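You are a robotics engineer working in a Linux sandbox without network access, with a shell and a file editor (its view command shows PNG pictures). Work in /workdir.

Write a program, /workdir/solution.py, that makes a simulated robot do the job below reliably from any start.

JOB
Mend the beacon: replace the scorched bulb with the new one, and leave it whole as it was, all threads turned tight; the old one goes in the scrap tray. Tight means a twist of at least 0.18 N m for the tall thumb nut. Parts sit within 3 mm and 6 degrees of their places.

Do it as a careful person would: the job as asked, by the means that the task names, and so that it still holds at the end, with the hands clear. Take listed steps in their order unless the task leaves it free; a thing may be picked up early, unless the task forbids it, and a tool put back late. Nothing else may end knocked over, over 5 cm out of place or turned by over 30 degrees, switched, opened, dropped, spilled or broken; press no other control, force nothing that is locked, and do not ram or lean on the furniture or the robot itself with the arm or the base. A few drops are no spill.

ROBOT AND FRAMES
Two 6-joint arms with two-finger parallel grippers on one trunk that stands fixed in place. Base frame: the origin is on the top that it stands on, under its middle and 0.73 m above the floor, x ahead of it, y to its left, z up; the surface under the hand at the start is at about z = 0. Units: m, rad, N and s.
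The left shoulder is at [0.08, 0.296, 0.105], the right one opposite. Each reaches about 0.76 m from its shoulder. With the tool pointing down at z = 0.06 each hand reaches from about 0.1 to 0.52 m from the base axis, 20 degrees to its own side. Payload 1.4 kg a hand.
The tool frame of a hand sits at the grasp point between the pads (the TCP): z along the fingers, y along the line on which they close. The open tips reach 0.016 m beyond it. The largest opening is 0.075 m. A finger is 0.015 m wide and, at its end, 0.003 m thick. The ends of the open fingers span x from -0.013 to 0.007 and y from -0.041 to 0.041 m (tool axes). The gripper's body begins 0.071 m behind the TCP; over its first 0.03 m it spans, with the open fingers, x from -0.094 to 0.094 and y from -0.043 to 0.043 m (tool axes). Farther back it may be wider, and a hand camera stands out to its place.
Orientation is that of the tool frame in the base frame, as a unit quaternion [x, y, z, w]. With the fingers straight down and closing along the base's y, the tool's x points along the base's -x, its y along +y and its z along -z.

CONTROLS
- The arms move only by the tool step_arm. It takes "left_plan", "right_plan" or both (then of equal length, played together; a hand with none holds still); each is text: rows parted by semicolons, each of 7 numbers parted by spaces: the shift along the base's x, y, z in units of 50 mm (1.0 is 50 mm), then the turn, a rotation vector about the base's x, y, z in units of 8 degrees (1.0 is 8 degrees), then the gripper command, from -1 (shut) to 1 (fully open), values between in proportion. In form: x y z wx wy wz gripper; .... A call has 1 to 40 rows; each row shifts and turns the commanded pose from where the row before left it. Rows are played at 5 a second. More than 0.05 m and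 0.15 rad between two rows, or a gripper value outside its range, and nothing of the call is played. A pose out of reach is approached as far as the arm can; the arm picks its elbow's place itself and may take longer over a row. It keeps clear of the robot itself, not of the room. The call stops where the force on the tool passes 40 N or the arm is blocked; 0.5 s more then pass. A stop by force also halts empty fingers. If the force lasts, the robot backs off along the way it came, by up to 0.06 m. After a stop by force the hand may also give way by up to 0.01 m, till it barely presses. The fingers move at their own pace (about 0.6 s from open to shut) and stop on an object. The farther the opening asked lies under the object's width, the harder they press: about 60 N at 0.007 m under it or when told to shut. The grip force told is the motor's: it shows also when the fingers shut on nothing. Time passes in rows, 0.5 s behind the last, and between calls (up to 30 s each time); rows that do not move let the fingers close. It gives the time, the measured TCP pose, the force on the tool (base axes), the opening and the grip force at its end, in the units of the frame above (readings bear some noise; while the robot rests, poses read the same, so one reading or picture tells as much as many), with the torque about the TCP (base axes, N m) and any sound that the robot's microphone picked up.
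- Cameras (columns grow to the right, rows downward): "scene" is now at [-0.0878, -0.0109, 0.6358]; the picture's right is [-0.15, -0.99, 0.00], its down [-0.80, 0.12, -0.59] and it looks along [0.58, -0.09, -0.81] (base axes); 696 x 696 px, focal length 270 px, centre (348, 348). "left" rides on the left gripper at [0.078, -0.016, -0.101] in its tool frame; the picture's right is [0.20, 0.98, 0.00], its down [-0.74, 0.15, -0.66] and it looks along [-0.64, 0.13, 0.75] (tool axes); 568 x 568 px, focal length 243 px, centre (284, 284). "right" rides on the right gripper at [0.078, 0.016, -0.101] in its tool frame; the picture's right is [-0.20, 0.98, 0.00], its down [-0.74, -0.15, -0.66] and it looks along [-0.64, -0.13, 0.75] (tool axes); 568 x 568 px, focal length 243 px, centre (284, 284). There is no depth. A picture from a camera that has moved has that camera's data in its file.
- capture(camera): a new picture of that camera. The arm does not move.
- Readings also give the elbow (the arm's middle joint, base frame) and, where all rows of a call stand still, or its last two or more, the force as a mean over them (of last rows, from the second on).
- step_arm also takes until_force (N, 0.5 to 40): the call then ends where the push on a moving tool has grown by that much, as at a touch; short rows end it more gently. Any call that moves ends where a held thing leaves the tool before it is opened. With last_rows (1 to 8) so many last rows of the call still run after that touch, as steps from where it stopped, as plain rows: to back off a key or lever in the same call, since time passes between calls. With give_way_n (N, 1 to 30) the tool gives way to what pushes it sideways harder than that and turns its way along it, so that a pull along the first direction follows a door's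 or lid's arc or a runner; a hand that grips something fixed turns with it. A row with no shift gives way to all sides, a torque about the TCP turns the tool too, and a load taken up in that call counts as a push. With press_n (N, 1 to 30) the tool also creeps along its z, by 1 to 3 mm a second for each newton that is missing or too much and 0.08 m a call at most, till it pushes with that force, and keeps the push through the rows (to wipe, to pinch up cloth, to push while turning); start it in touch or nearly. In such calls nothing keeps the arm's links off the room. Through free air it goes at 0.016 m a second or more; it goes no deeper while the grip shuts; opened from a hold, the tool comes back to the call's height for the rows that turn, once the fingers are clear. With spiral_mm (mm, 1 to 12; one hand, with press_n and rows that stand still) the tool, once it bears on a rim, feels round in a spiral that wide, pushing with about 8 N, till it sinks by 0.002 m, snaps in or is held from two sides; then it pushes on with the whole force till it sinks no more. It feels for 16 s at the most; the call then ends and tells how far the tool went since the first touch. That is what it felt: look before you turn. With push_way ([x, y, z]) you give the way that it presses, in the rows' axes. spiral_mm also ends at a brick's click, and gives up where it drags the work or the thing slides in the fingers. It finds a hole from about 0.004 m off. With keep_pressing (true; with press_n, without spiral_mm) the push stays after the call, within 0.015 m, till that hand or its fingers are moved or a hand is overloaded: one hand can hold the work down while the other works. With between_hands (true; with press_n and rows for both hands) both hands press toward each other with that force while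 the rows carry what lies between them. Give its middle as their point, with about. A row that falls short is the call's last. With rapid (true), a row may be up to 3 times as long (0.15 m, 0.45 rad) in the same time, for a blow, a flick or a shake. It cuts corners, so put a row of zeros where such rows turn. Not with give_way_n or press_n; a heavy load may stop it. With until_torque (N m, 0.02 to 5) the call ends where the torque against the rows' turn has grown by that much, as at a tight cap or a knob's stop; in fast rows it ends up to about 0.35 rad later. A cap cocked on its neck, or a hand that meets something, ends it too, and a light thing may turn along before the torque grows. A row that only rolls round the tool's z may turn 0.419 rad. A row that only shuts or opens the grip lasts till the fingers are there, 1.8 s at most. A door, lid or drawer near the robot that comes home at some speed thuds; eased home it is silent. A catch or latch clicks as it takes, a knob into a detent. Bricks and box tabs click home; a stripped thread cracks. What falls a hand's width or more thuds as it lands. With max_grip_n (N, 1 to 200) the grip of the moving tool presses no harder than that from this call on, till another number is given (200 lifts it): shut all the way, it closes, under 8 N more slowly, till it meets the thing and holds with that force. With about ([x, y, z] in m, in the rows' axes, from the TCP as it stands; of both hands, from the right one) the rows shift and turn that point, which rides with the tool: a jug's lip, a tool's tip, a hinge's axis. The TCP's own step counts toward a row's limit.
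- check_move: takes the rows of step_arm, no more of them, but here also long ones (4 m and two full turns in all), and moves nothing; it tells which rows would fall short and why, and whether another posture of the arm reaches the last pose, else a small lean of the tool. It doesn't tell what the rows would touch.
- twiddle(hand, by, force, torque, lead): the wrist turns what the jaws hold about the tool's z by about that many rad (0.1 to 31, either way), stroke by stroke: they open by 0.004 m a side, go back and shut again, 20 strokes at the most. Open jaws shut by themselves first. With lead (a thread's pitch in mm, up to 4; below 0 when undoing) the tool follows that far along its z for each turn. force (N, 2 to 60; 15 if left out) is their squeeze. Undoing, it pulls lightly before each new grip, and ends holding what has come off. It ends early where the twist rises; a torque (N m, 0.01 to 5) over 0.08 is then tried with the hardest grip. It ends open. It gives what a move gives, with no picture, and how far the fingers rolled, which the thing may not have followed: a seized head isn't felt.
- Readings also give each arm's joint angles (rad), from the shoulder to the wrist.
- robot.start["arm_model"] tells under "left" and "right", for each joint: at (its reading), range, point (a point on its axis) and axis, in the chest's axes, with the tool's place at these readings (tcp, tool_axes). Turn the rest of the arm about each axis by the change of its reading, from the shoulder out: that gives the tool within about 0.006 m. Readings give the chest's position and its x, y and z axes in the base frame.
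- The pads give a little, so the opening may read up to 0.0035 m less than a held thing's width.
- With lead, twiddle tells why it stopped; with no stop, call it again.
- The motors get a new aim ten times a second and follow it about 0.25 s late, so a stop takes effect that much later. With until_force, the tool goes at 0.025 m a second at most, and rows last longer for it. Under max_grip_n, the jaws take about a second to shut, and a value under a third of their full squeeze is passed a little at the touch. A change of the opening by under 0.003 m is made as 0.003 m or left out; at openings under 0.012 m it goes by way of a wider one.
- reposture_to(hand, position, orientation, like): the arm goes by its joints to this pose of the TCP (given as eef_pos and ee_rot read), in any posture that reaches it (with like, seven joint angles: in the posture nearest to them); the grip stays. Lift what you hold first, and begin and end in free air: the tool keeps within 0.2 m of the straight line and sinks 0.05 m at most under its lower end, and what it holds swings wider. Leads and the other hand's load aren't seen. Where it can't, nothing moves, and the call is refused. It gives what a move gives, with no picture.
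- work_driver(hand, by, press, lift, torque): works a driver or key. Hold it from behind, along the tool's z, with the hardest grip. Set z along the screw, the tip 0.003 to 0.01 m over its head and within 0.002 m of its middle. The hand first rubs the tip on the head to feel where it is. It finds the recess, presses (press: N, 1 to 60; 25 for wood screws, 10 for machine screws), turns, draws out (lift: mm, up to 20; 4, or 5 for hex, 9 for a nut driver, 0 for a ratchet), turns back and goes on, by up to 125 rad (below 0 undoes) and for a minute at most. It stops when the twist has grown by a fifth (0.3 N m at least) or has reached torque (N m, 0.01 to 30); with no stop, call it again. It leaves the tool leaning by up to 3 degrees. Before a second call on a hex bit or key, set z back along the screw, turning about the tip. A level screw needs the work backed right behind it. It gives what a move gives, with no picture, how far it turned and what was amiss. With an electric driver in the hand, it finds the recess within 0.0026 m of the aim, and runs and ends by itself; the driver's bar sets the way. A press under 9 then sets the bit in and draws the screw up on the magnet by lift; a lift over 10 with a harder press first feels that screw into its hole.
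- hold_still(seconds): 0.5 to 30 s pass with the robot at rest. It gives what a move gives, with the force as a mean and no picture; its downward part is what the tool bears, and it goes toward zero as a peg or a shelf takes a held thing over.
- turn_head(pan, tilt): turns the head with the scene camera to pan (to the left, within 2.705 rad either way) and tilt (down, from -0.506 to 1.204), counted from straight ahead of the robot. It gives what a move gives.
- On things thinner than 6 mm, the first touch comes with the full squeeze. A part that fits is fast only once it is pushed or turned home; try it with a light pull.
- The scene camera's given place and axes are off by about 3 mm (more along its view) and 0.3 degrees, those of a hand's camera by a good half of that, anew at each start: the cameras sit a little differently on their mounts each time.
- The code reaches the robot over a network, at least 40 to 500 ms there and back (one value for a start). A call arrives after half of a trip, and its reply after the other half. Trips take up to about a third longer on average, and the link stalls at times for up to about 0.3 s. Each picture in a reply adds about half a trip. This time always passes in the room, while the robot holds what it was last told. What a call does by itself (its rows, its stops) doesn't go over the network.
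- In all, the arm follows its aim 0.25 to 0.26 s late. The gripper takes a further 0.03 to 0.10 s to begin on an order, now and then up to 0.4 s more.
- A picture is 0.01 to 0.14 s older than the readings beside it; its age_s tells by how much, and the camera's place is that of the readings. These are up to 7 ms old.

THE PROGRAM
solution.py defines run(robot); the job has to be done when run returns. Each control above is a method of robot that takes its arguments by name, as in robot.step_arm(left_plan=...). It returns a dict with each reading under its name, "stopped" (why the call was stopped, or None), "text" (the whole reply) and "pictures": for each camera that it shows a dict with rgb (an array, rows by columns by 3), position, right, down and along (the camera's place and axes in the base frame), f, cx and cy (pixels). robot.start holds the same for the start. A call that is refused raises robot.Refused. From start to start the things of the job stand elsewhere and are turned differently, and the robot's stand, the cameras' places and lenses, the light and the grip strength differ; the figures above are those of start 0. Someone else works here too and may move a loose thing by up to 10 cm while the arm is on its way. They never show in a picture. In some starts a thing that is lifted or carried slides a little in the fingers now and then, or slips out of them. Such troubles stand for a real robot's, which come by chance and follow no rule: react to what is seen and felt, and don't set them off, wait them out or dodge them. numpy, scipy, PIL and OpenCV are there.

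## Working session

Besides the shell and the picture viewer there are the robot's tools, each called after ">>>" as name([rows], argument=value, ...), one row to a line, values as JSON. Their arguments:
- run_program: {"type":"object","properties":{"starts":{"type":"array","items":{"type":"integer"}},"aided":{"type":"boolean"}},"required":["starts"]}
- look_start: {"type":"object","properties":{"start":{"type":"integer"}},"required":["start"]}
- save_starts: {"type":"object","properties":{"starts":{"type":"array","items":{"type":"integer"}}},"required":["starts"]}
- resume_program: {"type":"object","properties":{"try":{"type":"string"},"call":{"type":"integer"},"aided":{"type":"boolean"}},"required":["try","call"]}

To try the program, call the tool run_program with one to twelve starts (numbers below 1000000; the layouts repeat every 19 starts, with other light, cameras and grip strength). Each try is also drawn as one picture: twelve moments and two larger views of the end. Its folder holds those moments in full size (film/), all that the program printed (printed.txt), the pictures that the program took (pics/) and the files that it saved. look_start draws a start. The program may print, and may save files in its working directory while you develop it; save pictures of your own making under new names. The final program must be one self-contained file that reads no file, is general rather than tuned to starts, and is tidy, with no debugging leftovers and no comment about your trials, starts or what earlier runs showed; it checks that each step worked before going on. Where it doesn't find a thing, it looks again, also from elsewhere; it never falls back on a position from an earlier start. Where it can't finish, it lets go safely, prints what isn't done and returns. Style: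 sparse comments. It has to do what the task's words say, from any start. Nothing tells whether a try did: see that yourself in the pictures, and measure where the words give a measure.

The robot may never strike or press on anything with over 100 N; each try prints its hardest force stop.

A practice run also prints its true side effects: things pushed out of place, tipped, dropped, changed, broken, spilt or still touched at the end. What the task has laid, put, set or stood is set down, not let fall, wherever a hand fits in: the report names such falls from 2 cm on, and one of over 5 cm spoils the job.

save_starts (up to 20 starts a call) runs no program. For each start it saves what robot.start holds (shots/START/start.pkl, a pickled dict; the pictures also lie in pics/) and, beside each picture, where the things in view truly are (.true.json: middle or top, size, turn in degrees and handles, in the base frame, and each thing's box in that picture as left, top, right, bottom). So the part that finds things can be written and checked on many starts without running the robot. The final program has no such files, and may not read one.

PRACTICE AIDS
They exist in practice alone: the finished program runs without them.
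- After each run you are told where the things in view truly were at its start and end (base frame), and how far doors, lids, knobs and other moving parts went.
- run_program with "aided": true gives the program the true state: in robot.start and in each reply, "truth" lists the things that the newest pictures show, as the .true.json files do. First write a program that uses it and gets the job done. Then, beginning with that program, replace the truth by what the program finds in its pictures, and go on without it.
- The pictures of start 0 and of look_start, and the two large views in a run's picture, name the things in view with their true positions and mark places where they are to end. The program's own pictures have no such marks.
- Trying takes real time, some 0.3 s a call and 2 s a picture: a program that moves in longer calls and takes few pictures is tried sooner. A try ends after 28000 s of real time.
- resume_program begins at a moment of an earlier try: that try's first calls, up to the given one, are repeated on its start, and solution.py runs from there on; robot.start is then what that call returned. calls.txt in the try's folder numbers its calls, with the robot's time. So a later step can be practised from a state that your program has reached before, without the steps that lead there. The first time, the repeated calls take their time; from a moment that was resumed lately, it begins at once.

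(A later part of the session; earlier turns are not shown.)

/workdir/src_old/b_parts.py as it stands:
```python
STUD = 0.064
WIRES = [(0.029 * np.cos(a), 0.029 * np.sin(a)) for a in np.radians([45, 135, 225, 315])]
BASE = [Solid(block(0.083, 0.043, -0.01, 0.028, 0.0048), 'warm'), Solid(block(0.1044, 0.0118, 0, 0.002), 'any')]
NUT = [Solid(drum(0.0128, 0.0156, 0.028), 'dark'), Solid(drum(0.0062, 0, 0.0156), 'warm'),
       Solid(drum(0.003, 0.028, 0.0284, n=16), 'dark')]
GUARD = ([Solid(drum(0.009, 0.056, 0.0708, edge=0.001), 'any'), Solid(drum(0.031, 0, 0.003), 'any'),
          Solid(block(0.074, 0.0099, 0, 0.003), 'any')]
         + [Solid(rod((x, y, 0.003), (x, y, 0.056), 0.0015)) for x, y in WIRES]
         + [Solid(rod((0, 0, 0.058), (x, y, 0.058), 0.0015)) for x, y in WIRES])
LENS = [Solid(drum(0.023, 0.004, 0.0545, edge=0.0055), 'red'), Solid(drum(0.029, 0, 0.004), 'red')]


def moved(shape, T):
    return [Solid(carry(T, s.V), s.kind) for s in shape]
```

```bash
cd /workdir; cat src/a_geom.py src/b_parts.py; cat src/f_room.py
```

```text
"""Mend the beacon: take it apart, swap the bulb, and build it up again."""
import copy

import cv2
import numpy as np
from scipy.ndimage import map_coordinates
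from scipy.spatial import ConvexHull
from scipy.spatial.transform import Rotation

inv = np.linalg.inv
norm = np.linalg.norm
HANDS = ('left', 'right')
UP = np.array([0.0, 0.0, 1.0])
FULL = 0.075


class Trouble(Exception):
    """The job cannot go on."""


class Setback(Exception):
    """A step did not work and is worth another try."""


# ---------------------------------------------------------------- poses

def spin(v):
    v = np.array(v, float)
    return Rotation.from_rotvec(v.reshape(-1, 3)).as_matrix().reshape(v.shape + (3,))


def rotvec(R):
    return Rotation.from_matrix(R[..., :3, :3].reshape(-1, 3, 3)).as_rotvec().reshape(R.shape[:-2] + (3,))


def pose(p=(0, 0, 0), R=np.eye(3)):
    T = np.zeros(np.broadcast_shapes(np.shape(p)[:-1], R.shape[:-2]) + (4, 4))
    T[..., :3, :3], T[..., :3, 3], T[..., 3, 3] = R, p, 1
    return T


def about(axis, angle):
    return pose(R=spin(np.multiply.outer(angle, np.eye(3)['xyz'.index(axis)])))


def flat(x, y, yaw=0.0, z=0.0):
    return pose((x, y, z)) @ about('z', yaw)


def exp6(x):
    return pose(x[:3], spin(x[3:]))


def log6(T):
    return np.r_[T[:3, 3], rotvec(T)]


def gap(A, B):
    """Shift and turn, in the world's axes, that lead from pose A to pose B."""
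    turn = rotvec(B[..., :3, :3] @ A[..., :3, :3].swapaxes(-1, -2))
    return np.concatenate([B[..., :3, 3] - A[..., :3, 3], turn], -1)


def shifted(T, d):
    d = np.asarray(d, float)
    return pose(T[..., :3, 3] + d[..., :3], spin(d[..., 3:]) @ T[..., :3, :3] if d.shape[-1] > 3 else T[..., :3, :3])


def raised(T, dz):
    return shifted(T, np.multiply.outer(dz, UP))


def carry(T, P):
    return np.asarray(P) @ T[..., :3, :3].swapaxes(-1, -2) + (T[:3, 3] if T.ndim == 2 else T[..., None, :3, 3])


def unit(v):
    return np.asarray(v, float) / max(norm(v), 1e-12)


def square(R):
    u, _, v = np.linalg.svd(R)
    return u @ v


def heading(v):
    return np.arctan2(v[..., 1], v[..., 0])


def wrap(a, period=2 * np.pi):
    return (a + period / 2) % period - period / 2


def lean(T):
    return np.arccos(np.clip(T[..., 2, 2], -1, 1))


def facing(yaw, tilt=0.0):
    """Tool axes: fingers down, leaning by tilt toward the heading yaw, in which the camera looks."""
    return about('z', yaw) @ about('y', -np.asarray(tilt)) @ np.diag([-1.0, 1.0, -1.0, 1.0])


def grid(*axes):
    return [a.ravel() for a in np.meshgrid(*axes, indexing='ij')]


def doubt(T, frame, errors):
    """Covariance of pose T, in its own frame, from errors of shift and turn (columns) in another frame."""
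    M = inv(T) @ frame
    R = M[:3, :3]
    A = np.block([[R, np.cross(M[:3, 3], R.T).T], [np.zeros((3, 3)), R]]) @ errors
    return A @ A.T


# ---------------------------------------------------------------- shapes

class Solid:
    """A convex piece; kind says how its outline shows (None: it only hides others)."""

    def __init__(self, points, kind=None):
        self.V, self.kind = np.array(points, float), kind
        self.planes = np.unique(np.round(ConvexHull(self.V).equations, 7), axis=0)
        self.middle = (self.V.min(0) + self.V.max(0)) / 2
        self.radius = norm(self.V - self.middle, axis=1).max()

    def hides(self, eye, P, slack):
        D = P - eye
        length = norm(D, axis=1)
        near = norm(np.cross(D, self.middle - eye), axis=1) < self.radius * length
        out = np.zeros(len(P), bool)
        if near.any():
            den = D[near] @ self.planes[:, :3].T
            t = -(self.planes[:, :3] @ eye + self.planes[:, 3]) / np.where(np.abs(den) < 1e-12, 1e-12, den)
            t0, t1 = np.where(den < 0, t, -9).max(1), np.where(den >= 0, t, 9).min(1)
            out[near] = (t0 < t1) & (t1 > 0) & (t0 < 1 - (slack / length)[near])
        return out


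class Lump:
    """A box with its upright edges rounded by r: the rough bulk of a thing that the arms keep clear of."""

    def __init__(self, r, z0, z1, hx=0.0, hy=0.0, x=0.0, y=0.0):
        self.r, self.half, self.T = r, np.array([hx, hy, (z1 - z0) / 2]), pose((x, y, (z0 + z1) / 2))

    def at(self, T):
        lump = copy.copy(self)
        lump.T = T @ self.T
        return lump

    def distance(self, P):
        def corner(a, b):
            return np.sqrt(np.maximum(a, 0) ** 2 + np.maximum(b, 0) ** 2) + np.minimum(np.maximum(a, b), 0)
        d = np.abs((P - self.T[:3, 3]) @ self.T[:3, :3]) - self.half
        return corner(corner(d[..., 0], d[..., 1]) - self.r, d[..., 2])

    def dots(self):
        a, k = grid((np.arange(8) + 0.5) * np.pi / 4, (-1, 0, 1))
        way = np.c_[np.cos(a), np.sin(a), 0 * a]
        return carry(self.T, (np.sign(way) + np.outer(k, UP)) * self.half + self.r * way)


def lathe(*rings, x=0.0, n=32):
    return np.array([(x + r * np.cos(a), r * np.sin(a), z) for r, z in rings for a in np.arange(n) * 2 * np.pi / n])


def drum(r, z0, z1, x=0.0, edge=0.0, n=32):
    arc = np.linspace(0, np.pi / 2, 4 if edge else 1)
    return lathe((r, z0), *zip(r - edge * (1 - np.cos(arc)), z1 - edge * (1 - np.sin(arc))), x=x, n=n)


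def block(hx, hy, z0, z1, edge=0.0, x=0.0):
    arc = np.linspace(0, np.pi / 2, 4 if edge else 1)
    d = np.array([(np.cos(a) * np.cos(b), np.sin(a) * np.cos(b), np.sin(b)) for a in arc for b in arc])
    half = np.array([hx, hy, (z1 - z0) / 2]) - edge
    corners = [np.array([i, j, k]) * (half + edge * d) for i in (-1, 1) for j in (-1, 1) for k in (-1, 1)]
    return np.vstack(corners) + (x, 0, (z0 + z1) / 2)


def rod(a, b, r):
    a, b = np.array(a, float), np.array(b, float)
    u = unit(np.cross(b - a, (0.3, 0.5, 0.8)))
    v = np.cross(unit(b - a), u)
    return np.array([p + r * (u * np.cos(t) + v * np.sin(t)) for p in (a, b) for t in np.arange(10) * np.pi / 5])


def fingers(width, kind='dark'):
    levels = [(0.0162, 0.005, -0.0073, 0.00255), (-0.012, 0.0058, -0.0289, 0.007), (-0.062, 0.006, -0.0492, 0.0278)]
    return [Solid([(x, side * (width / 2 + 0.0004 + y), z) for z, near, far, thick in pair
                   for x, y in ((near, 0), (far, 0), (near, thick), (far, 0.3 * thick))], kind)
            for side in (-1, 1) for pair in zip(levels, levels[1:])]


# ---------------------------------------------------------------- the things of the job

TOP, STUD, PITCH, THREAD = 0.028, 0.064, 0.001, 0.006
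WIRES = [(0.029 * np.cos(a), 0.029 * np.sin(a)) for a in np.radians([45, 135, 225, 315])]

BASE = ([Solid(block(0.0829, 0.0427, -0.01, 0.028, 0.0049), 'warm'), Solid(block(0.1043, 0.0115, 0, 0.0028), 'any'),
         Solid(drum(0.0203, 0.028, 0.03), 'any'), Solid(drum(0.0122, 0.03, 0.037), 'dark')]
        + [Solid(drum(0.009, 0.028, 0.032, x), 'any') for x in (-STUD, STUD)]
        + [Solid(drum(0.0029, 0.032, 0.0454, x, n=16), 'any') for x in (-STUD, STUD)])
BASE_BULK = [Lump(0.004, 0, 0.028, 0.079, 0.039), Lump(0, 0, 0.005, 0.105, 0.012), Lump(0.02, 0.028, 0.038),
             Lump(0.004, 0.028, 0.046, x=-STUD), Lump(0.004, 0.028, 0.046, x=STUD)]

TRAY = [Solid(np.vstack([drum(0.007, 0, 0.024, x, 0.002, 16) + (0, y, 0) for x in (-0.0535, 0.0535)
                         for y in (-0.0375, 0.0375)]), 'yellow')]
TRAY_FLOOR = 0.004
TRAY_BULK = ([Lump(0, 0, TRAY_FLOOR, 0.06, 0.045)]
             + [Lump(0.003, 0, 0.026, 0, 0.042, x=x) for x in (-0.057, 0.057)]
             + [Lump(0.003, 0, 0.026, 0.057, 0, y=y) for y in (-0.042, 0.042)])

CHIP_ROWS = (0.0204, 0.0274, 0.0344)
CHIPS = [Solid(carry(about('z', k * np.pi / 3), block(0.0004, 0.0021, z - 0.0021, z + 0.0021, x=0.0102)), 'chip')
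         for k in range(6) for z in CHIP_ROWS]

EASEL = about('x', np.radians(-29.5))
LEAFLET = [Solid(carry(EASEL, block(0.2124, 0.001, 0, 0.303)), 'warm')]
LEAFLET_BULK = [Lump(0.005, 0, 0.305, 0.212, 0.01, y=0.01).at(EASEL), Lump(0, 0, 0.12, 0.212, 0.06, y=0.135)]


def moved(shape, T, shown=True):
    solids = [copy.copy(s) for s in shape]
    for s in solids:
        normals = s.planes[:, :3] @ T[:3, :3].T
        s.V, s.middle, s.kind = carry(T, s.V), carry(T, s.middle), s.kind if shown else None
        s.planes = np.c_[normals, s.planes[:, 3] - normals @ T[:3, 3]]
    return solids


class Part:
    """A loose part: its make, its seat on the beacon, and where it is now.

    It is pinched at height pinch, depth beyond the TCP, where it is width wide. Over its seat, the tight fit
    begins at height mouth, and it is free of what it covers at height clear. It rests at the angles in leans.
    """

    def __init__(self, name, shape, bulk, seat, width, pinch, depth, force, mouth, clear, leans,
                 tilt=0.25, turned=True, threaded=False):
        self.name, self.shape, self.bulk, self.seat = name, shape, bulk, pose(seat)
        self.width, self.pinch, self.depth, self.force, self.tilt = width, pinch, depth, force, tilt
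        self.mouth, self.clear, self.leans = mouth, clear, np.radians(leans)
        self.turned, self.threaded = turned, threaded
        self.V = np.vstack([s.V for s in shape])
        self.middle = np.array([0, 0, self.V[:, 2].max() / 2])
        self.radius = norm(self.V[:, :2], axis=1).max()
        self.place, self.pose, self.untouched = 'seat', None, True
        self.hand = self.grip = self.taken = None
        self.taken_from = self.twist = 0.0

    def laid(self, R, xy, floor=0.0):
        """Poses with the turns R that touch the floor and have the part's middle over xy."""
        middle = R[..., :3, :3] @ self.middle
        low = (R[..., 2, :3] @ self.V.T).min(-1)
        return shifted(R, np.stack(np.broadcast_arrays(*(xy - middle[..., :2]).T, floor - low), -1))

    def rests(self, xy, step=np.pi / 12, floor=0.0):
        turns = [about('z', yaw) @ about('y', a) @ about('z', np.pi / 2) for a in self.leans
                 for yaw in (np.arange(0, 2 * np.pi, step) if np.sin(a) > 0.1 else
                             [0] if self.turned else np.arange(0, np.pi, step / 2))]
        return self.laid(np.array(turns), xy, floor)

    def settled(self, T, floor=0.0):
        """The rest that the part comes to when let go at T."""
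        off = self.leans[np.abs(self.leans - lean(T)).argmin()] - lean(T)
        R = pose(R=spin(off * unit(np.cross(UP, T[:3, 2]))) @ T[:3, :3])
        return self.laid(R, self.centre(T)[:2], floor)

    def found_at(self, T):
        """Take a measured pose; of the turns that look alike, keep the one nearest to the last."""
        turn = 0.0 if self.pose is None else heading((inv(T) @ self.pose)[:, 0])
        self.pose = T @ about('z', turn if self.turned else turn - wrap(turn, np.pi))

    def centre(self, T=None):
        return carry(self.pose if T is None else T, self.middle)

    def upright(self):
        return lean(self.pose) < 0.3

    def held_at(self, yaw, tilt):
        """Tool poses in the part's frame; from the side the fingers reach only a little past its axis."""
        depth = np.where(np.abs(tilt) < 0.8, self.depth, 0.016 - min(0.2 * self.width, 0.008))
        return pose((0, 0, self.pinch)) @ facing(yaw, tilt) @ pose(np.multiply.outer(-depth, UP))

    def held_by_ends(self, down, tilt, side, skew, aside):
        R = about('z', down) @ about('x', skew) @ about('z', tilt) @ about('y', np.pi / 2) @ about('z', side * np.pi / 2)
        return pose(self.middle) @ R @ pose(np.outer(aside, (1, 0, 0)) - 0.0115 * UP)

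    def pinched(self, grip):
        """The point between the pads, and the part's width there."""
        return (self.middle, 2 * self.middle[2]) if abs(grip[2, 1]) > 0.7 else (self.pinch * UP, self.width)

    def hold(self, hand, grip):
        self.hand, self.grip = hand, self.squeezed(grip)
        self.taken = self.grip

    def squeezed(self, grip):
        """The grip after the pads have centred the part and turned it flat against them."""
        point, T = self.pinched(grip)[0], inv(grip)
        axis = T[:3, 2]
        flush = unit(axis * ((0, 1, 0) if abs(axis[1]) > 0.7 else (1, 0, 1)))
        R = spin(np.cross(axis, flush)) @ T[:3, :3]
        return inv(pose(carry(T, point) * (1, 0, 1) - R @ point, R))


def make_parts():
    nut = [Solid(drum(0.0128, 0.0151, 0.0278), 'dark'), Solid(drum(0.0064, 0, 0.0151), 'warm'),
           Solid(drum(0.0031, 0.0278, 0.028, n=16), 'dark')]
    guard = ([Solid(drum(0.009, 0.0558, 0.0707, edge=0.001), 'any'), Solid(drum(0.0311, 0, 0.0029), 'any'),
              Solid(drum(0.0249, 0.0027, 0.0035), 'any'), Solid(block(0.0739, 0.0097, 0, 0.0029), 'any')]
             + [Solid(drum(0.0042, 0.0029, 0.0031, x, n=16), 'any') for x in (-STUD, STUD)]
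             + [Solid(rod((x, y, 0.003), (x, y, 0.056), 0.0015)) for x, y in WIRES]
             + [Solid(rod((0, 0, 0.058), (x, y, 0.058), 0.0015)) for x, y in WIRES])
    guard_bulk = [Lump(0.002, 0, 0.0595, 0.02, 0.02), Lump(0.009, 0.056, 0.071), Lump(0, 0, 0.003, 0.074, 0.01),
                  Lump(0.031, 0, 0.003)]
    lens = [Solid(lathe((0.0237, 0.051), (0.021, 0.054)), 'red'), Solid(drum(0.0291, 0, 0.0035), 'red'),
            Solid(drum(0.0233, 0.0038, 0.0508))]
    diffuser = [Solid(drum(0.0167, 0, 0.0443), 'any'), Solid(lathe((0.0167, 0.0443), (0.0153, 0.0464)), 'any'),
                Solid(drum(0.014, 0.0464, 0.0466), 'light')]

    def bulb(name, kind, force):
        shape = [Solid(drum(0.01, 0.0145, 0.0404, edge=0.003), kind), Solid(drum(0.0075, 0, 0.0145), 'any'),
                 Solid(drum(0.0046, 0.0404, 0.0406, n=16), 'any')]
        return Part(name, shape, [Lump(0.01, 0, 0.04)], (0, 0, 0.028), 0.02, 0.029, 0.008, force, 0.01, 0.01,
                    (0, 90, 180))

    return [Part('thumb nut', nut, [Lump(0.0128, 0, 0.028)], (x, 0, 0.035), 0.0256, 0.0218, 0.0097, 20, 0.011, 0.011,
                 (0, 67, 90, 180), tilt=0.0, threaded=True) for x in (STUD, -STUD)] + [
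        Part('guard', guard, guard_bulk, (0, 0, 0.032), 0.018, 0.0665, 0.011, 50, 0.014, 0.051, (0, 99), turned=False),
        Part('lens', lens, [Lump(0.023, 0, 0.0545), Lump(0.029, 0, 0.004)], (0, 0, 0.028), 0.047, 0.036, 0.004, 30,
             0.005, 0.047, (0, 97, 180)),
        Part('diffuser', diffuser, [Lump(0.0167, 0, 0.047)], (0, 0, 0.028), 0.0334, 0.032, 0.004, 25, 0.005, 0.04,
             (0, 90, 180)),
        bulb('scorched bulb', 'dark', 18), bulb('new bulb', 'bulb', 28)]


# ---------------------------------------------------------------- keeping clear

FINGER = [(0.0162, 0.005, -0.0073, 0.0026), (0.002, 0.0054, -0.018, 0.0048), (-0.012, 0.006, -0.029, 0.007),
          (-0.021, 0.006, -0.04, 0.011), (-0.03, 0.006, -0.05, 0.0145), (-0.039, 0.006, -0.06, 0.018),
          (-0.049, 0.006, -0.085, 0.023), (-0.056, 0.006, -0.1, 0.028)]
POLE = [Lump(0.052, 0, 0.042), Lump(0.034, 0, 0.075), Lump(0.026, 0, 0.6).at(about('y', -0.2))]


def hand_dots(hand, opening, load=()):
    """Balls (x, y, z, radius) in the tool frame that stand for the hand and what it holds."""
    dots = [(near + (far - near) * u, side * (opening / 2 + thick * v), z, 0)
            for z, near, far, thick in FINGER for side in (-1, 1)
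            for u, v in ((0, 1), (1, 0.3), (0, 0), (0.5, 0.65))[:2 if z > 0 else 4]]
    dots += [(x, y, z, 0.008) for x in np.linspace(-0.092, 0.003, 5) for y in (-0.038, 0, 0.038) for z in (-0.068, -0.1)]
    dots += [(*carry(MOUNT[hand], (0, 0, -0.009)), 0.022), (0.04, 0, -0.125, 0.018)]
    dots += [(-0.044, 0, z, 0.04) for z in (-0.125, -0.16)]
    return np.array(dots + [(*p, 0.002) for lump in load for p in lump.dots()])


def link_dots(points):
    return np.stack([points[..., a, :] * (1 - t) + points[..., b, :] * t
                     for a, b, ts in ((1, 2, (0.4, 0.7, 1)), (2, 3, (0.25, 0.5, 0.75, 1)), (4, 4, (0,))) for t in ts], -2)


class Room:
    """What stands where, and ways for the arms between it."""

    def __init__(self, rig):
        self.rig, self.cal = rig, rig.cal
        self.parts = make_parts()
        self.tray = self.leaflet = None
        self.bounds, self.walls, self.shunned = [], [], []
        self.home = {h: np.r_[rig.q(h)[0], -0.5, 1.7, 1.45, 1.57, 0] for h in HANDS}

    def fence(self):
        """Keep the work to a strip round the beacon that is no wider than the arms' own places."""
        B = self.cal.beacon()
        own = np.vstack([carry(inv(B) @ self.cal.tool(h, self.home[h]), hand_dots(h, FULL)[:, :3]) for h in HANDS])
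        self.bounds = [Lump(0, -1, 1, 2, 1, y=1.34).at(B)]
        for side in (-1, 1):
            self.bounds += [Lump(0, -1, 1, 1, 2, x=side * (1 + max(0.4, (side * own[:, 0]).max() + 0.045))).at(B),
                            Lump(0, -1, 0.07, 1, 2, x=side * 1.34).at(B)]
            foot = max(side * carry(inv(B), (*chain.foot, 0))[0] for chain in self.rig.chain.values())
            self.walls += [Lump(0, -1, 1, 1, 2, x=side * (1 + max(0.445, foot + 0.135))).at(B)]

    def seat(self, part):
        return self.cal.beacon() @ part.seat

    def furniture(self):
        lumps = [b.at(self.cal.beacon()) for b in BASE_BULK] + POLE
        for T, bulk in ((self.tray, TRAY_BULK), (self.leaflet, LEAFLET_BULK)):
            lumps += [b.at(T) for b in bulk if T is not None]
        for chain in self.rig.chain.values():
            x, y = chain.foot
            lumps += [Lump(0.06, 0, 0.12, x=x, y=y), Lump(0, 0, 0.006, 0.037, 0.102, x, y)]
        return lumps

    def lying_about(self, but=None):
        return [p for p in self.parts if p is not but and p.place not in ('hand', 'lost')]

    def lumps(self, hand, but=None):
        other = HANDS[hand == 'left']
        T, points = self.cal.arm(other, self.home[other])
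        idle = np.vstack([link_dots(points), carry(T, [(-0.044, 0, -0.09), (-0.02, 0, -0.02), (0.05, 0, -0.1)])])
        return (self.furniture() + self.bounds + [b.at(p.pose) for p in self.lying_about(but) for b in p.bulk]
                + [Lump(0.065, z - 0.06, z + 0.06, x=x, y=y) for x, y, z in idle])

    def clearance(self, hand, q, dots, lumps):
        """How far the arm keeps from everything, up to 0.05 m, at each of the joint readings q."""
        T, points = self.cal.arm(hand, q)
        P, links, r = carry(T, dots[:, :3]), link_dots(points), dots[:, 3]
        upper = points[:, 2, None] - points[:, 1, None]
        arm = P - points[:, 1, None]
        t = np.clip((arm * upper).sum(-1) / (upper * upper).sum(-1), 0, 1)
        free = np.minimum((norm(arm - t[..., None] * upper, axis=-1) - 0.045 - r).min(1), 0.05)
        free = np.minimum(free, 2.5 * (P[..., 2] - r - 0.001).min(1))
        middle = carry(T, [(-0.01, 0, -0.06)])[:, 0]
        size = (norm(dots[:, :3] - (-0.01, 0, -0.06), axis=1) + r).max()
        for lump in lumps:
            k = np.flatnonzero((lump.distance(middle) - size < free) & (free > -0.01))
            if len(k):
                free[k] = np.minimum(free[k], (lump.distance(P[k]) - r).min(1))
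        for lump in self.walls + [b for b in lumps if b.half[2] > 0.1 and b.half[:2].max() < 0.5]:
            free = np.minimum(free, lump.distance(links).min(1) - 0.045)
        return free

    def cost(self, hand, stages, dots, lumps, least=0.002, wanted=0.02):
        """Awkwardness of each of many moves through the tool poses in stages; infinite where it cannot be made."""
        chain, cost = self.rig.chain[hand], np.zeros(len(stages[0]))
        k, q = np.arange(len(cost)), None
        for T in stages:
            q = self.cal.joints(hand, T[k], q)
            margin = chain.margin(q)
            for h, S in self.shunned:
                if h == hand:
                    d = gap(S, T[k])
                    margin[(norm(d[:, :3], axis=1) < 0.03) & (norm(d[:, 3:], axis=1) < 0.25)] = -1
            ok = margin > 0.05
            k, q, margin = k[ok], q[ok], margin[ok]
            if not len(k):
                break
            free = self.clearance(hand, q, dots, lumps)
            cost[k] = np.maximum(cost[k], 3 * np.maximum(1 - free / wanted, 0) ** 2 + np.maximum(1 - margin / 0.3, 0) ** 2
                                 + 0.5 * np.maximum(1 - q[:, 2] / 0.9, 0))
            k, q = k[free > least], q[free > least]
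            if not len(k):
                break
        return np.where(np.isin(np.arange(len(cost)), k), cost, np.inf)

    def route(self, hand, q0, q1, dots, lumps, wanted=0.022):
        """Postures on a short, clear way from q0 to q1."""
        chain, rng = self.rig.chain[hand], np.random.default_rng(0)
        rear = -np.eye(6)[1]

        def eased(q):
            tucked = np.r_[q[0], self.home[hand][1:5], q[5]]
            return [q + k * rear for k in (0, 0.1, 0.22, 0.4)] + [q + k * (tucked - q) for k in (0.35, 0.7, 1)]

        ways = [[a, b] for a in eased(q0) for b in eased(q1)] + [[q] for q in eased((q0 + q1) / 2)]
        for size in np.linspace(0.1, 0.6, 250):
            ways.append([q0 + t * (q1 - q0) + size * (rear / 2 + rng.normal(size=6) * (0.5, 0.5, 0.5, 0.7, 0.5, 1))
                         for t in (0.15, 0.85)])
        ways = [np.array([q0] + way + [q1]) for way in ways if chain.margin(np.array(way)).min() > 0.03] + [np.array([q0, q1])]
        lengths = [np.abs(np.diff(way, axis=0) * (1, 1, 1, 0.6, 0.6, 0.4)).max(1) for way in ways]
        ends = self.clearance(hand, np.array([q0, q1]), dots, lumps)
        best = -np.inf, None
        for i in np.argsort([d.sum() for d in lengths]):
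            way, stops = ways[i], np.r_[0, np.cumsum(lengths[i] + 1e-9)]
            s = np.linspace(0, stops[-1], 3 + int(stops[-1] / 0.035))
            q = np.array([np.interp(s, stops, joint) for joint in way.T]).T
            need = np.minimum(wanted, np.minimum(ends[0] + 0.04 * s, ends[1] + 0.04 * s[::-1]))
            spare = (self.clearance(hand, q, dots, lumps) - need).min()
            if spare > best[0]:
                best = spare, way[1:][(lengths[i] > 1e-6) | (np.arange(len(way) - 1) == len(way) - 2)]
            if spare > -0.002:
                break
        if best[0] < -0.01:
            raise Setback('no clear way for the %s hand' % hand)
        return best[1]
```

```bash
cd /workdir; cat src/g_eyes.py; cat hook.py; cat devlib.py
```

```text
# ---------------------------------------------------------------- finding things

TWISTS = about('z', np.radians(np.arange(-30, 31, 2)))


class Eyes:
    """Finds the things in the pictures and keeps the room up to date."""

    def __init__(self, room):
        self.room, self.rig, self.cal = room, room.rig, room.cal

    def beacon_shape(self, but=None):
        return BASE + [s for p in self.room.parts if p.place == 'seat' and p is not but
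                       for s in moved(p.shape, inv(self.cal.beacon()) @ p.pose, p.untouched)]

    def loose_solids(self, but=None):
        room = self.room
        solids = [s for p in room.parts if p is not but and p.place not in ('seat', 'lost') for s in moved(p.shape, p.pose)]
        return solids + (moved(LEAFLET, room.leaflet) if room.leaflet is not None else [])

    def screens(self, part):
        """What may hide the part; its own seat does not count."""
        near = part.place in ('seat', 'perch', 'hand')
        shape = self.beacon_shape(part)
        return self.loose_solids(part) + moved(shape[len(BASE):] if near else shape, self.cal.beacon())

    def look(self, name, busy=None, learn_mount=False):
        """A picture, placed by the beacon where that shows; busy is a part whose place is in doubt."""
        room, view = self.room, self.rig.look(name)
        self.latest = view
        if learn_mount:
            self.cal.see_fingers(view, self.rig.width(name))
        for p in room.parts:
            if p.place == 'hand':
                p.pose = self.rig.tool(p.hand) @ inv(p.grip)
        others = self.loose_solids() + (moved(busy.shape, busy.pose) if busy and busy.place == 'seat' else [])
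        before = self.cal.beacon()
        view.placed = self.cal.see_beacon(view, self.beacon_shape(busy), others).ok
        for p in room.parts:
            if p.place in ('seat', 'perch'):
                p.pose = self.cal.beacon() @ inv(before) @ p.pose
        if view.placed and name != 'scene':
            self.rig.nudge[name] = gap(self.cal.tool(name, view.q), view.T @ inv(self.cal.mount(name)))
        return view

    def robot_mask(self, view):
        mask = view.blind.copy()
        for hand in HANDS:
            T, points = self.cal.arm(hand, self.rig.q(hand))
            balls = [(p, 0.06) for p in link_dots(points)] + [(p, 0.03) for p in carry(T, hand_dots(hand, FULL)[::3, :3])]
            for p, r in balls if hand != view.name else []:
                depth = carry(inv(view.T), p)[2]
                if depth > r:
                    cv2.circle(mask, tuple(view.pixel(p).astype(int).tolist()), int(view.f * r / depth), 1, -1)
        return mask

    def in_reach(self, P):
        return (P[..., 0] > 0.02) & (np.min([norm(P[..., :2] - c.foot, axis=-1) for c in self.rig.chain.values()], 0) < 0.56)

    def on_table(self, view, shape, T, shift=0.004, turn=0.05, others=()):
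        return Fit([view], shape, T, spread(shift, shift, 0.001, 0.004, 0.004, turn), others)

    def find_beacon(self, view):
        parts = self.room.parts[:-1]
        rough = BASE[:1] + [s for p in parts[:2] + parts[3:4] for s in moved(p.shape[:1], p.seat)]
        found = [(0, None)]
        for uv in peaks(view.F[..., 2] - np.median(view.F[..., 2]), 3, 16, 0.2):
            p = view.ground(uv, 0.06)
            if self.in_reach(p):
                yaws = heading(p) + np.linspace(-np.pi, 0, 24, endpoint=False)
                found += hunt(view, rough, [flat(*p[:2], yaw) for yaw in yaws], 0.015, blur=1.3)[:1]
        support, T = max(found, key=lambda f: f[0])
        if support < 0.3:
            return False
        self.cal.x[:3] = *T[:2, 3], heading(T[:, 0])
        for p in parts:
            p.pose = self.room.seat(p)
        placed = self.cal.see_beacon(view, self.beacon_shape()).ok
        for p in parts:
            p.pose = self.room.seat(p)
        return placed

    def find_tray(self, view):
        yellow = view.F[..., 1] - view.F[..., 2]
        found = [(0, None)]
        for uv in peaks(np.clip(yellow - np.median(yellow), 0, 0.8), 8, 4, 0.3):
            p = view.ground(uv, 0.015)
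            if self.in_reach(p):
                found += hunt(view, TRAY, [flat(*p[:2], yaw) for yaw in np.arange(24) * np.pi / 24], 0.03)[:1]
        support, T = max(found, key=lambda f: f[0])
        if support > 0.55:
            T = self.on_table(view, TRAY, T).T
            self.room.tray = flat(*T[:2, 3], heading(T[:, 0]))
        return support > 0.55

    def refind_tray(self, view):
        others = self.loose_solids() + moved(self.beacon_shape(), self.cal.beacon())
        turned = self.room.tray @ about('z', np.linspace(-0.2, 0.2, 7))
        support, T = hunt(view, TRAY, turned, 0.02, others, 1.5)[0]
        fit = self.on_table(view, TRAY, T, others=others)
        found = support > 0.6 and fit.share > 0.35
        if found:
            self.room.tray = flat(*fit.T[:2, 3], heading(fit.T[:, 0]))
        return found

    def find_leaflet(self, view):
        view.blind = self.robot_mask(view)
        B = self.cal.beacon()
        guesses = [B @ flat(0, 0.19, yaw) for yaw in np.radians(np.arange(-33, 34, 3))]
        found = hunt(view, LEAFLET, guesses, 0.24, blur=2.0, plane=B[:3, :2].T * [[1], [0.6]])[:5]
        fit = max((self.on_table(view, LEAFLET, T, 0.006, 0.03) for _, T in found), key=lambda f: f.merit)
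        if fit.count > 80 and fit.share > 0.6:
            self.room.leaflet = flat(*fit.T[:2, 3], heading(fit.T[:, 0]))
        return self.room.leaflet is not None

    def floor(self, p):
        room = self.room
        if BASE_BULK[0].at(self.cal.beacon()).distance(np.r_[p[:2], 0.01]) < 0:
            return TOP
        return TRAY_FLOOR if room.tray is not None and TRAY_BULK[0].at(room.tray).distance(np.r_[p[:2], 0.002]) < 0 else 0.0

    def classify(self, part):
        """Name the place of a part from its pose."""
        off = inv(self.room.seat(part)) @ part.pose
        if norm(off[:2, 3]) < 0.012 and off[2, 3] > -0.008 and lean(off) < 0.6:
            part.place = 'perch'
        else:
            part.place = 'tray' if self.floor(part.centre()) == TRAY_FLOOR else 'table'

    def sightings(self, part, view):
        """Likely poses of a part, from the patches of a view that nothing known accounts for."""
        room = self.room
        scale = view.f / min(norm(view.ground(view.c * (1, 0.7)) - view.T[:3, 3]), 0.8)
        table = cv2.medianBlur(np.ascontiguousarray(view.rgb), min(2 * int(0.055 * scale) + 1, 151)) + 12.0
        odd = np.log((cv2.GaussianBlur(view.rgb.astype(np.float32), (0, 0), 1.0) + 12) / table)
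        odd = np.dstack([odd.mean(2), odd[..., 0] - odd[..., 2], odd[..., 0] - odd[..., 1]])
        odd = np.clip(strength(KINDS.index(part.shape[0].kind.replace('bulb', 'light')), odd), 0, 0.4)
        mask = self.robot_mask(view)
        for lump in room.furniture() + [b.at(p.pose) for p in room.lying_about(part) for b in p.bulk]:
            Pc = carry(inv(view.T), lump.dots())
            if (Pc[:, 2] > 0.02).sum() > 3:
                cover(mask, view.flatten(Pc[Pc[:, 2] > 0.02]), 3)
        ground = view.ground(np.dstack(np.meshgrid(*map(np.arange, mask.shape[::-1]))), 0.01)
        mask |= ~self.in_reach(ground) | (np.min([b.distance(ground) for b in room.bounds], 0) < 0)
        odd, found = odd * (mask == 0), []

        def likely(P):
            away = 0 * P[..., 0] if part.pose is None else norm(P[..., :2] - part.centre()[:2], axis=-1)
            return np.interp(away, (0.12, 0.3), (1, 0.5))

        for uv in peaks(odd * likely(ground), 0.006 * scale, 6, 0.03):
            rests = part.rests(view.ground(uv, 0.012)[:2], np.pi / 8)
            support, T = hunt(view, part.shape, rests, 0.006 + 0.6 * part.radius)[0]
            patch = np.zeros_like(mask)
            cover(patch, view.pixel(carry(T, part.shape[0].V)), 0)
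            support *= min(1, odd[patch > 0].sum() / (0.12 * patch.sum() + 1))
            found += [(support * likely(T[:3, 3]), T)] if support > 0.25 else []
        return [T for _, T in sorted(found, key=lambda f: -f[0])[:3]]

    def on_furniture(self, part, view, point):
        """Likely poses of a part on the beacon or in the tray, whose top is at that point."""
        fits = [self.recognise(part, view, [raised(self.room.seat(part), dz) for dz in (0, 0.005, 0.01)], 0.006),
                self.recognise(part, view, part.rests(point[:2], np.pi / 8, point[2]), 0.075)]
        return [f.T for f in sorted(fits, key=lambda f: -f.merit) if f.share > SEEN]

    @staticmethod
    def lying_doubt(part, T, shift, tilt):
        return doubt(T, pose(part.centre(T)), np.diag([shift, shift, 0.0008 + 0.02 * tilt, tilt, tilt, 0.08]))

    @staticmethod
    def match(part, view, T, S, others):
        """Fit a part near T. A round part keeps its turn, though the new bulb's chips are followed round."""
        shape, start = part.shape, T
        if part.turned:
            S = S.copy()
            S[5], S[:, 5], S[5, 5] = 0, 0, 1e-8
        if shape[0].kind == 'bulb':
            shape, start, S[5, 5] = shape + CHIPS, T @ about('z', np.radians(10) * speckle(view, T).argmax()), 0.02
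        fit = Fit([view], shape, start, S, others, reaches=(3, 2, 2))
        if shape[0].kind == 'bulb':
            fit.share = max(fit.share, 0.8 * speckle(view, fit.T).max())
        if part.turned:
            fit.T = fit.T @ about('z', heading((inv(fit.T) @ T)[:, 0]))
        return fit

    def recognise(self, part, view, guesses, span):
        """The best fit among guessed poses that may be off by span."""
        others = self.screens(part)
        fits = [self.match(part, view, T, self.lying_doubt(part, T, 0.002, 0.03), others)
                for _, T in hunt(view, part.shape, guesses, span, others)[:4]]
        return max(fits, key=lambda f: f.merit)

    def refind(self, part, view):
        """Measure a part that ought to be where it was left; False if it is not about there."""
        T = part.pose
        near = self.match(part, view, T, self.lying_doubt(part, T, 0.0015, 0.01), self.screens(part))
        floor = self.floor(part.centre())
        wide = self.recognise(part, view, [T] + list(part.rests(part.centre()[:2], floor=floor)), 0.03)
        fit = wide if wide.merit > 1.25 * max(near.merit, 0) + 4 else near
        self.last = near, wide, fit
        if fit.share < SEEN:
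            return False
        part.found_at(fit.T)
        return True

    def in_hand(self, part, view):
        """Measure how the part sits between the fingers; returns whether it has slid since it was taken."""
        tool = view.T @ inv(self.cal.mount(view.name))
        T, others = tool @ inv(part.taken), self.screens(part)
        pinch = pose(carry(T, part.pinched(part.taken)[0]), tool[:3, :3])

        def fitted(T, shift, turn):
            S = doubt(T, pinch, np.diag([shift, 0.0004, shift, 0.006, turn, max(turn, 0.015)]))
            return self.match(part, view, T, S, others)

        def best(guesses):
            return [G for _, G in hunt(view, part.shape, guesses, 0.014, others, plane=tool[:3, ::2].T)[:2]]

        swings = pinch @ about('y', np.radians(np.arange(-40, 41, 4))) @ inv(pinch)
        starts = [T] + best(swings @ T)
        if not part.turned:
            starts += best(T @ TWISTS) + best(starts[1] @ TWISTS)
            starts += best(swings @ starts[3])
        near, wide = fitted(T, 0.0008, 0.006), max((fitted(G, 0.0016, 0.04) for G in starts), key=lambda f: f.merit)
        d = gap(T, wide.T)
        slid = wide.share > SEEN and wide.merit > 1.2 * max(near.merit, 0) + 5 and norm(d[:3]) + max(part.radius, 0.02) * norm(d[3:]) > 0.002
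        fit = wide if slid else near
        self.last = near, wide, fit
        if fit.share > SEEN:
            part.grip, part.pose = inv(fit.T) @ tool, fit.T
        if slid:
            part.taken = part.grip
        return slid

    def seated(self, part, view, height=0.0):
        """Measure a part that ought to sit on its seat: its pose relative to that, or None if it does not show."""
        seat = self.room.seat(part)
        T = raised(seat @ about('z', heading((inv(seat) @ part.pose)[:, 0])), height)
        S = spread(0.0007, 0.0007, 0.001, 0.008, 0.008, 0.015)
        amiss = [raised(T, dz) for dz in np.arange(0.004, part.mouth + 0.003 - height, 0.0025)]
        if part.radius > 0.015:
            for turn in about('z', np.arange(0, 2 * np.pi, np.pi / 4 if part.turned else np.pi)):
                edge = turn @ pose((part.radius, 0, 0))
                amiss.append(T @ edge @ about('y', part.mouth / 1.8 / part.radius) @ inv(edge))
        others = self.screens(part)
        for dz in () if part.turned else (0, part.mouth):
            amiss += [G for _, G in hunt(view, part.shape, raised(T, dz) @ TWISTS, 0.003, others)[:2]]
        near, *fits = (self.match(part, view, G, S, others) for G in [T] + amiss)
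        wide = max(fits, key=lambda f: f.merit)
        fit = wide if wide.merit > 1.1 * max(near.merit, 0) + 4 else near
        self.last = near, wide, fit
        return inv(T) @ fit.T if fit.share > SEEN else None



# ======== development hook
import pickle, sys, os, time, traceback
sys.path.insert(0, '/workdir')
from dbg import drawfit, tile
np.set_printoptions(precision=1, suppress=True, linewidth=190)
U = np.array([1e3, 1e3, 1e3, 57.3, 57.3, 57.3])
class Counting:
    def __init__(s, robot, n=0): s.r, s.n, s.start, s.Refused, s.t = robot, n, robot.start, robot.Refused, 0
    def __getattr__(s, k):
        def f(**a):
            s.n += 1
            r = getattr(s.r, k)(**a); s.t = r.get('t', s.t)
            for l in r['text'].split('\n'):
                if l.startswith(('heard', 'stopped')) or (k == 'check_move' and 'fall short' in l): log('   !', l[:260])
            return r
        return f
G_ = {}
def log(*a):
    r = G_['robot']; line = '[%d %.0f] ' % (r.n, r.t) + ' '.join(str(x) for x in a)
    open('trace.txt', 'a').write(line + '\n')
_print = print
def print(*a): log('PRINT', *a); _print('[%d]' % G_['robot'].n, *a)
def tr(part):
    job = G_['job']; name = {'thumb nut': 'tall thumb nut', 'guard': 'wire guard', 'lens': 'red lens', 'diffuser': 'clear diffuser'}.get(part.name, part.name)
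    c = [t for t in job.rig.now.get('truth') or [] if t['name'] == name]
    if not c or part.pose is None: return ''
    t = min(c, key=lambda t: norm(t['centre'] - part.centre()))
    return 'err %s tilt %.0f/%s' % ((part.centre() - t['centre']) * 1e3, np.degrees(lean(part.pose)), t['tilt'])
def fs(f): return '(%d %.2f %.0f)' % (f.count, f.share, f.merit)
def snap(tag, fits):
    n = G_['robot'].n; os.makedirs('fits', exist_ok=True)
    try: cv2.imwrite('fits/%04d_%s.jpg' % (n, tag.replace(' ', '')), np.ascontiguousarray(drawfit(fits, k=4, pad=25)[..., ::-1]))
    except Exception as e: log('snap failed', e)
def wrapm(cls, name, after=None, before=None):
    old = getattr(cls, name)
    def new(self, *a, **k):
        if before: before(self, *a, **k)
        r = old(self, *a, **k)
        if after: after(self, r, *a, **k)
        return r
    setattr(cls, name, new)
def desc(T): return "(%.3f,%.3f,%.3f h%.0f t%.0f)" % (*T[:3, 3], np.degrees(heading(np.cross(T[:3, 1], UP))), np.degrees(np.arcsin(-T[2, 0])))
def eyed(tag):
    def f(e, r, part, view, *a, **k):
        near, wide, fit = e.last
        log('  ', tag, part.name, fs(near), fs(wide), 'WIDE' if fit is not near else '', 'off', fit.off * U, (log6(r) * U if isinstance(r, np.ndarray) else r), tr(part)); snap(tag + '_' + part.name, fit)
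    return f
for n_ in ('refind', 'in_hand', 'seated'): wrapm(Eyes, n_, eyed(n_))
wrapm(Eyes, 'sightings', lambda e, r, p, v: log('   sightings', v.name, [np.round(p.centre(T), 3).tolist() for T in r[:3]]))
def seen(c, f, v, *a, **k):
    log('   beacon', v.name, f.ok, fs(f), f.off * U)
    if not f.ok and f.count > 20: snap('beacon', f)
wrapm(Calibration, 'see_beacon', seen)
wrapm(Job, 'confirm', lambda j, r, p, T: log('confirm', p.name, r, p.place, tr(p)))
wrapm(Job, 'travel', before=lambda j, h, T=None, *a: log('travel', h, desc(T) if T is not None else 'home'))
wrapm(Rig, 'creep', lambda g, r, h, T, *a, **k: log('   creep', a, gap(T, g.tool(h)) * U, g.now[h + '_contact_force']))
wrapm(Rig, 'settle', lambda g, r, h, T, *a, **k: log('   settle', gap(T, g.tool(h)) * U))
wrapm(Rig, 'jaws', lambda g, r, h, *a: log('   jaws', np.round(a, 4).tolist(), r, g.now[h + '_gripper_force']))
wrapm(Rig, 'anchor', before=lambda g, h: log('   anchor', h, gap(g.chain[h].forward(g.aim[h])[0], g.reading(h)) * U))
wrapm(Job, 'strokes', lambda j, r, n, s, a, b: log('strokes', s[0], np.degrees(s[2:]), round(a, 1), 'twist', j.rig.twist(s[0]), 'w', j.rig.width(s[0]), j.rig.now[s[0] + '_gripper_force']))
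wrapm(Rig, 'relax', before=lambda g, h: log('   relax twist', g.twist(h)))
def thaw(png, d):
    v = View(dict(rgb=cv2.imdecode(png, 1), f=d['f'], cx=0, cy=0, position=np.zeros(3), right=(1, 0, 0), down=(0, 1, 0), along=(0, 0, 1)), d['name'])
    d['blind'] = cv2.imdecode(d['blind'], 0); v.__dict__.update(d); return v
def store(path, job, what):
    rig = job.rig; keep = rig.robot, rig.now, job.eyes.__dict__.copy()
    rig.robot, rig.now = None, {k: v for k, v in rig.now.items() if k != 'pictures'}
    job.eyes.last = job.eyes.latest = None
    class P(pickle.Pickler):
        def reducer_override(s, o):
            if (isinstance(o, type) or o is thaw) and globals().get(o.__name__) is o: return getattr, (NS, o.__name__)
            if isinstance(o, View):
                d = {k: v for k, v in o.__dict__.items() if k not in ('rgb', 'F', '_slopes', 'specks')}; d['blind'] = cv2.imencode('.png', o.blind)[1]
                return thaw, (cv2.imencode('.png', np.ascontiguousarray(o.rgb))[1], d)
            return NotImplemented
        def persistent_id(s, o): return 'ns' if o is NS else None
    with open(path, 'wb') as f: P(f).dump((job, what))
    rig.robot, rig.now = keep[:2]; job.eyes.__dict__.update(keep[2])
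def save(job, i): store('state_%d.pkl' % G_['robot'].n, job, i)
def case(tag):
    def f(e, *a, **k):
        if G_.get('offline'): return
        os.makedirs('cases', exist_ok=True); store('cases/%04d_%s.pkl' % (G_['robot'].n, tag), G_['job'], a)
    return f
for n_ in ('refind', 'in_hand', 'seated', 'sightings', 'refind_tray'): wrapm(Eyes, n_, before=case(n_))
wrapm(Calibration, 'see_beacon', before=case('beacon'))
wrapm(Job, 'confirm', before=case('confirm'))
class NS_:
    def __getattr__(s, k): return globals()[k]
NS = NS_()
def load(path):
    class Un(pickle.Unpickler):
        def persistent_load(s, k): return NS
    job, what = Un(open(path, 'rb')).load(); c = job.cal
    if len(c.x) == 41:
        at = [19] * 6 + [35] * 6; c.x = np.insert(c.x, at, 0); c.P = np.insert(np.insert(c.P, at, 0, 0), at, 0, 1)
    return job, what
def run(robot):
    G_['robot'] = rb = Counting(robot)
    if RESUME:
        job, first = load('/workdir/runs/%s/state_%d.pkl' % RESUME); job.rig.robot = rb; rb.n = RESUME[1]
        fresh = make_parts()
        for p, f in zip(job.room.parts, fresh):
            for k, v in f.__dict__.items():
                if k not in ('place', 'pose', 'untouched', 'hand', 'grip', 'taken', 'taken_from', 'twist') or k not in p.__dict__: setattr(p, k, v)
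    else: job, first = Job(rb), 0
    G_['job'] = job
    if 'setup' in globals(): setup(job)
    steps = list(job.steps())
    for i, (name, step) in list(enumerate(steps))[first:LAST]:
        if i: save(job, i)
        _print('[%d %.0f] == %d %s' % (rb.n, rb.t, i, name)); log('==', i, name)
        try: step()
        except (Trouble, Setback, robot.Refused) as trouble:
            print('Stopped:', trouble); job.give_up(); return
        except Exception:
            _print(traceback.format_exc()); return
    if LAST: save(job, LAST)
    _print('[%d %.0f] done' % (rb.n, rb.t))
import glob,pickle,time,sys,os,json
exec(''.join(open(f).read() for f in sorted(glob.glob('/workdir/src/[a-y]_*.py'))))
from dbg import *
np.set_printoptions(precision=2,suppress=True,linewidth=190)
U=np.array([1e3,1e3,1e3,57.3,57.3,57.3])
def shot(n):
    st=pickle.load(open(f'/workdir/shots/{n}/start.pkl','rb'));T={}
    for t in json.load(open(f'/workdir/shots/{n}/pics/000_scene.true.json'))['things']: T.setdefault(t['name'],[]).append(t)
    return st,T
_h=open('/workdir/hook.py').read()
exec(_h[_h.index('def thaw'):_h.index('def store')]);exec(_h[_h.index('class NS_'):_h.index('def run(')])
def case(path):
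    job,a=load(path)
    for p,f in zip(job.room.parts,make_parts()):
        for k,v in f.__dict__.items():
            if k not in ('place','pose','untouched','hand','grip','taken','taken_from','twist') or k not in p.__dict__: setattr(p,k,v)
    return job,a
def fs(f): return '(%d %.2f %.0f)'%(f.count,f.share,f.merit)
```

```bash
cd /workdir; ls runs/025_start63; head -120 runs/025_start63/trace.txt | grep -v 'beacon .* True' | cut -c1-200 | tail -50
```

```text
calls.txt
cases
film
film.png
fits
pics
printed.txt
solution.py
state_5.pkl
trace.txt
[22 43]    jaws [0.075] 0.075 0.2
[22 43] travel right (0.242,-0.057,0.189 h53 t29)
[22 43] travel left home
[25 50] travel right (0.252,0.008,0.164 h2 t17)
[27 53] travel right (0.300,-0.025,0.155 h105 t17)
[29 58] travel right (0.248,-0.048,0.124 h53 t40)
[31 61] travel right (0.235,0.060,0.066 h-179 t-8)
[33 68]    jaws [0.0546] 0.0549 0.1
[34 68]    refind new bulb (53 0.70 33) (61 0.69 36)  off [-0.8  0.3  0.5  0.2 -0.6 -2.7] True err [ 0.7 -0.4 -0.9] tilt 89/90
[36 77]    creep () [-0.3  0.2 -2.   0.  -0.1  0.1] [0.1, -0.8, -1.2]
[37 81]    creep () [ 0.1 -1.4 -2.5 -0.1  0.2 -0. ] [0.2, 1.2, 0.3]
[38 83]    jaws [0.0, 28.0] 0.0406 23.4
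[39 85] travel right (0.181,0.039,0.064 h148 t-0)
[41 87]    in_hand new bulb (53 0.53 19) (65 0.70 29) WIDE off [-0.6 -0.2  0.1  1.   2.6  3.9] True err [-0.  -0.2  0.9] tilt 89/90
[41 87] PRINT bring the new bulb to the table: no good way to put down the new bulb
[42 95]    anchor right [ 0.4  0.2 -3.1 -0.4 -0.   0. ]
[43 96] PRINT bring the new bulb to the table: no good way to put down the new bulb
[44 98]    anchor right [ 0.7  0.4 -0.1  0.4  0.  -0.1]
[45 98] PRINT bring the new bulb to the table: no good way to put down the new bulb
[45 98]    anchor right [-0.3  0.4 -0.   0.1 -0.1  0. ]
[46 99] PRINT bring the new bulb to the table: no good way to put down the new bulb
[46 99]    anchor right [ 0.  -0.1 -0.1 -0.  -0.   0. ]
[47 100] PRINT bring the new bulb to the table: no good way to put down the new bulb
[47 100]    anchor right [ 0.  0. -0. -0. -0.  0.]
[48 101] PRINT bring the new bulb to the table: no good way to put down the new bulb
[48 101]    anchor right [ 0.  0. -0. -0. -0.  0.]
[49 102] PRINT bring the new bulb to the table: no good way to put down the new bulb
[49 102]    anchor right [ 0.  0. -0. -0. -0.  0.]
[50 103] PRINT bring the new bulb to the table: no good way to put down the new bulb
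[50 103]    anchor right [ 0.  0. -0. -0. -0.  0.]
[51 104] PRINT bring the new bulb to the table: no good way to put down the new bulb
[51 104]    anchor right [ 0.  0. -0. -0. -0.  0.]
[52 106] PRINT bring the new bulb to the table: no good way to put down the new bulb
[52 106]    anchor right [ 0.  0. -0. -0. -0.  0.]
[53 106] PRINT bring the new bulb to the table: no good way to put down the new bulb
[53 106]    anchor right [ 0.  0. -0. -0. -0.  0.]
[54 108] PRINT bring the new bulb to the table: no good way to put down the new bulb
[54 108]    anchor right [ 0.  0. -0. -0. -0.  0.]
[55 109] PRINT bring the new bulb to the table: no good way to put down the new bulb
[55 109]    anchor right [ 0.  0. -0. -0. -0.  0.]
[56 110] PRINT bring the new bulb to the table: no good way to put down the new bulb
[56 110]    anchor right [ 0.  0. -0. -0. -0.  0.]
[57 111] PRINT Stopped: could not bring the new bulb to the table
[57 111] PRINT let go: no good way to put down the new bulb
[57 111]    anchor right [ 0.  0. -0. -0. -0.  0.]
[58 112] PRINT let go: no good way to put down the new bulb
[58 112]    anchor right [ 0.  0. -0. -0. -0.  0.]
[59 113] PRINT let go: no good way to put down the new bulb
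[59 113]    anchor right [ 0.  0. -0. -0. -0.  0.]
[60 114] PRINT could not let go
```

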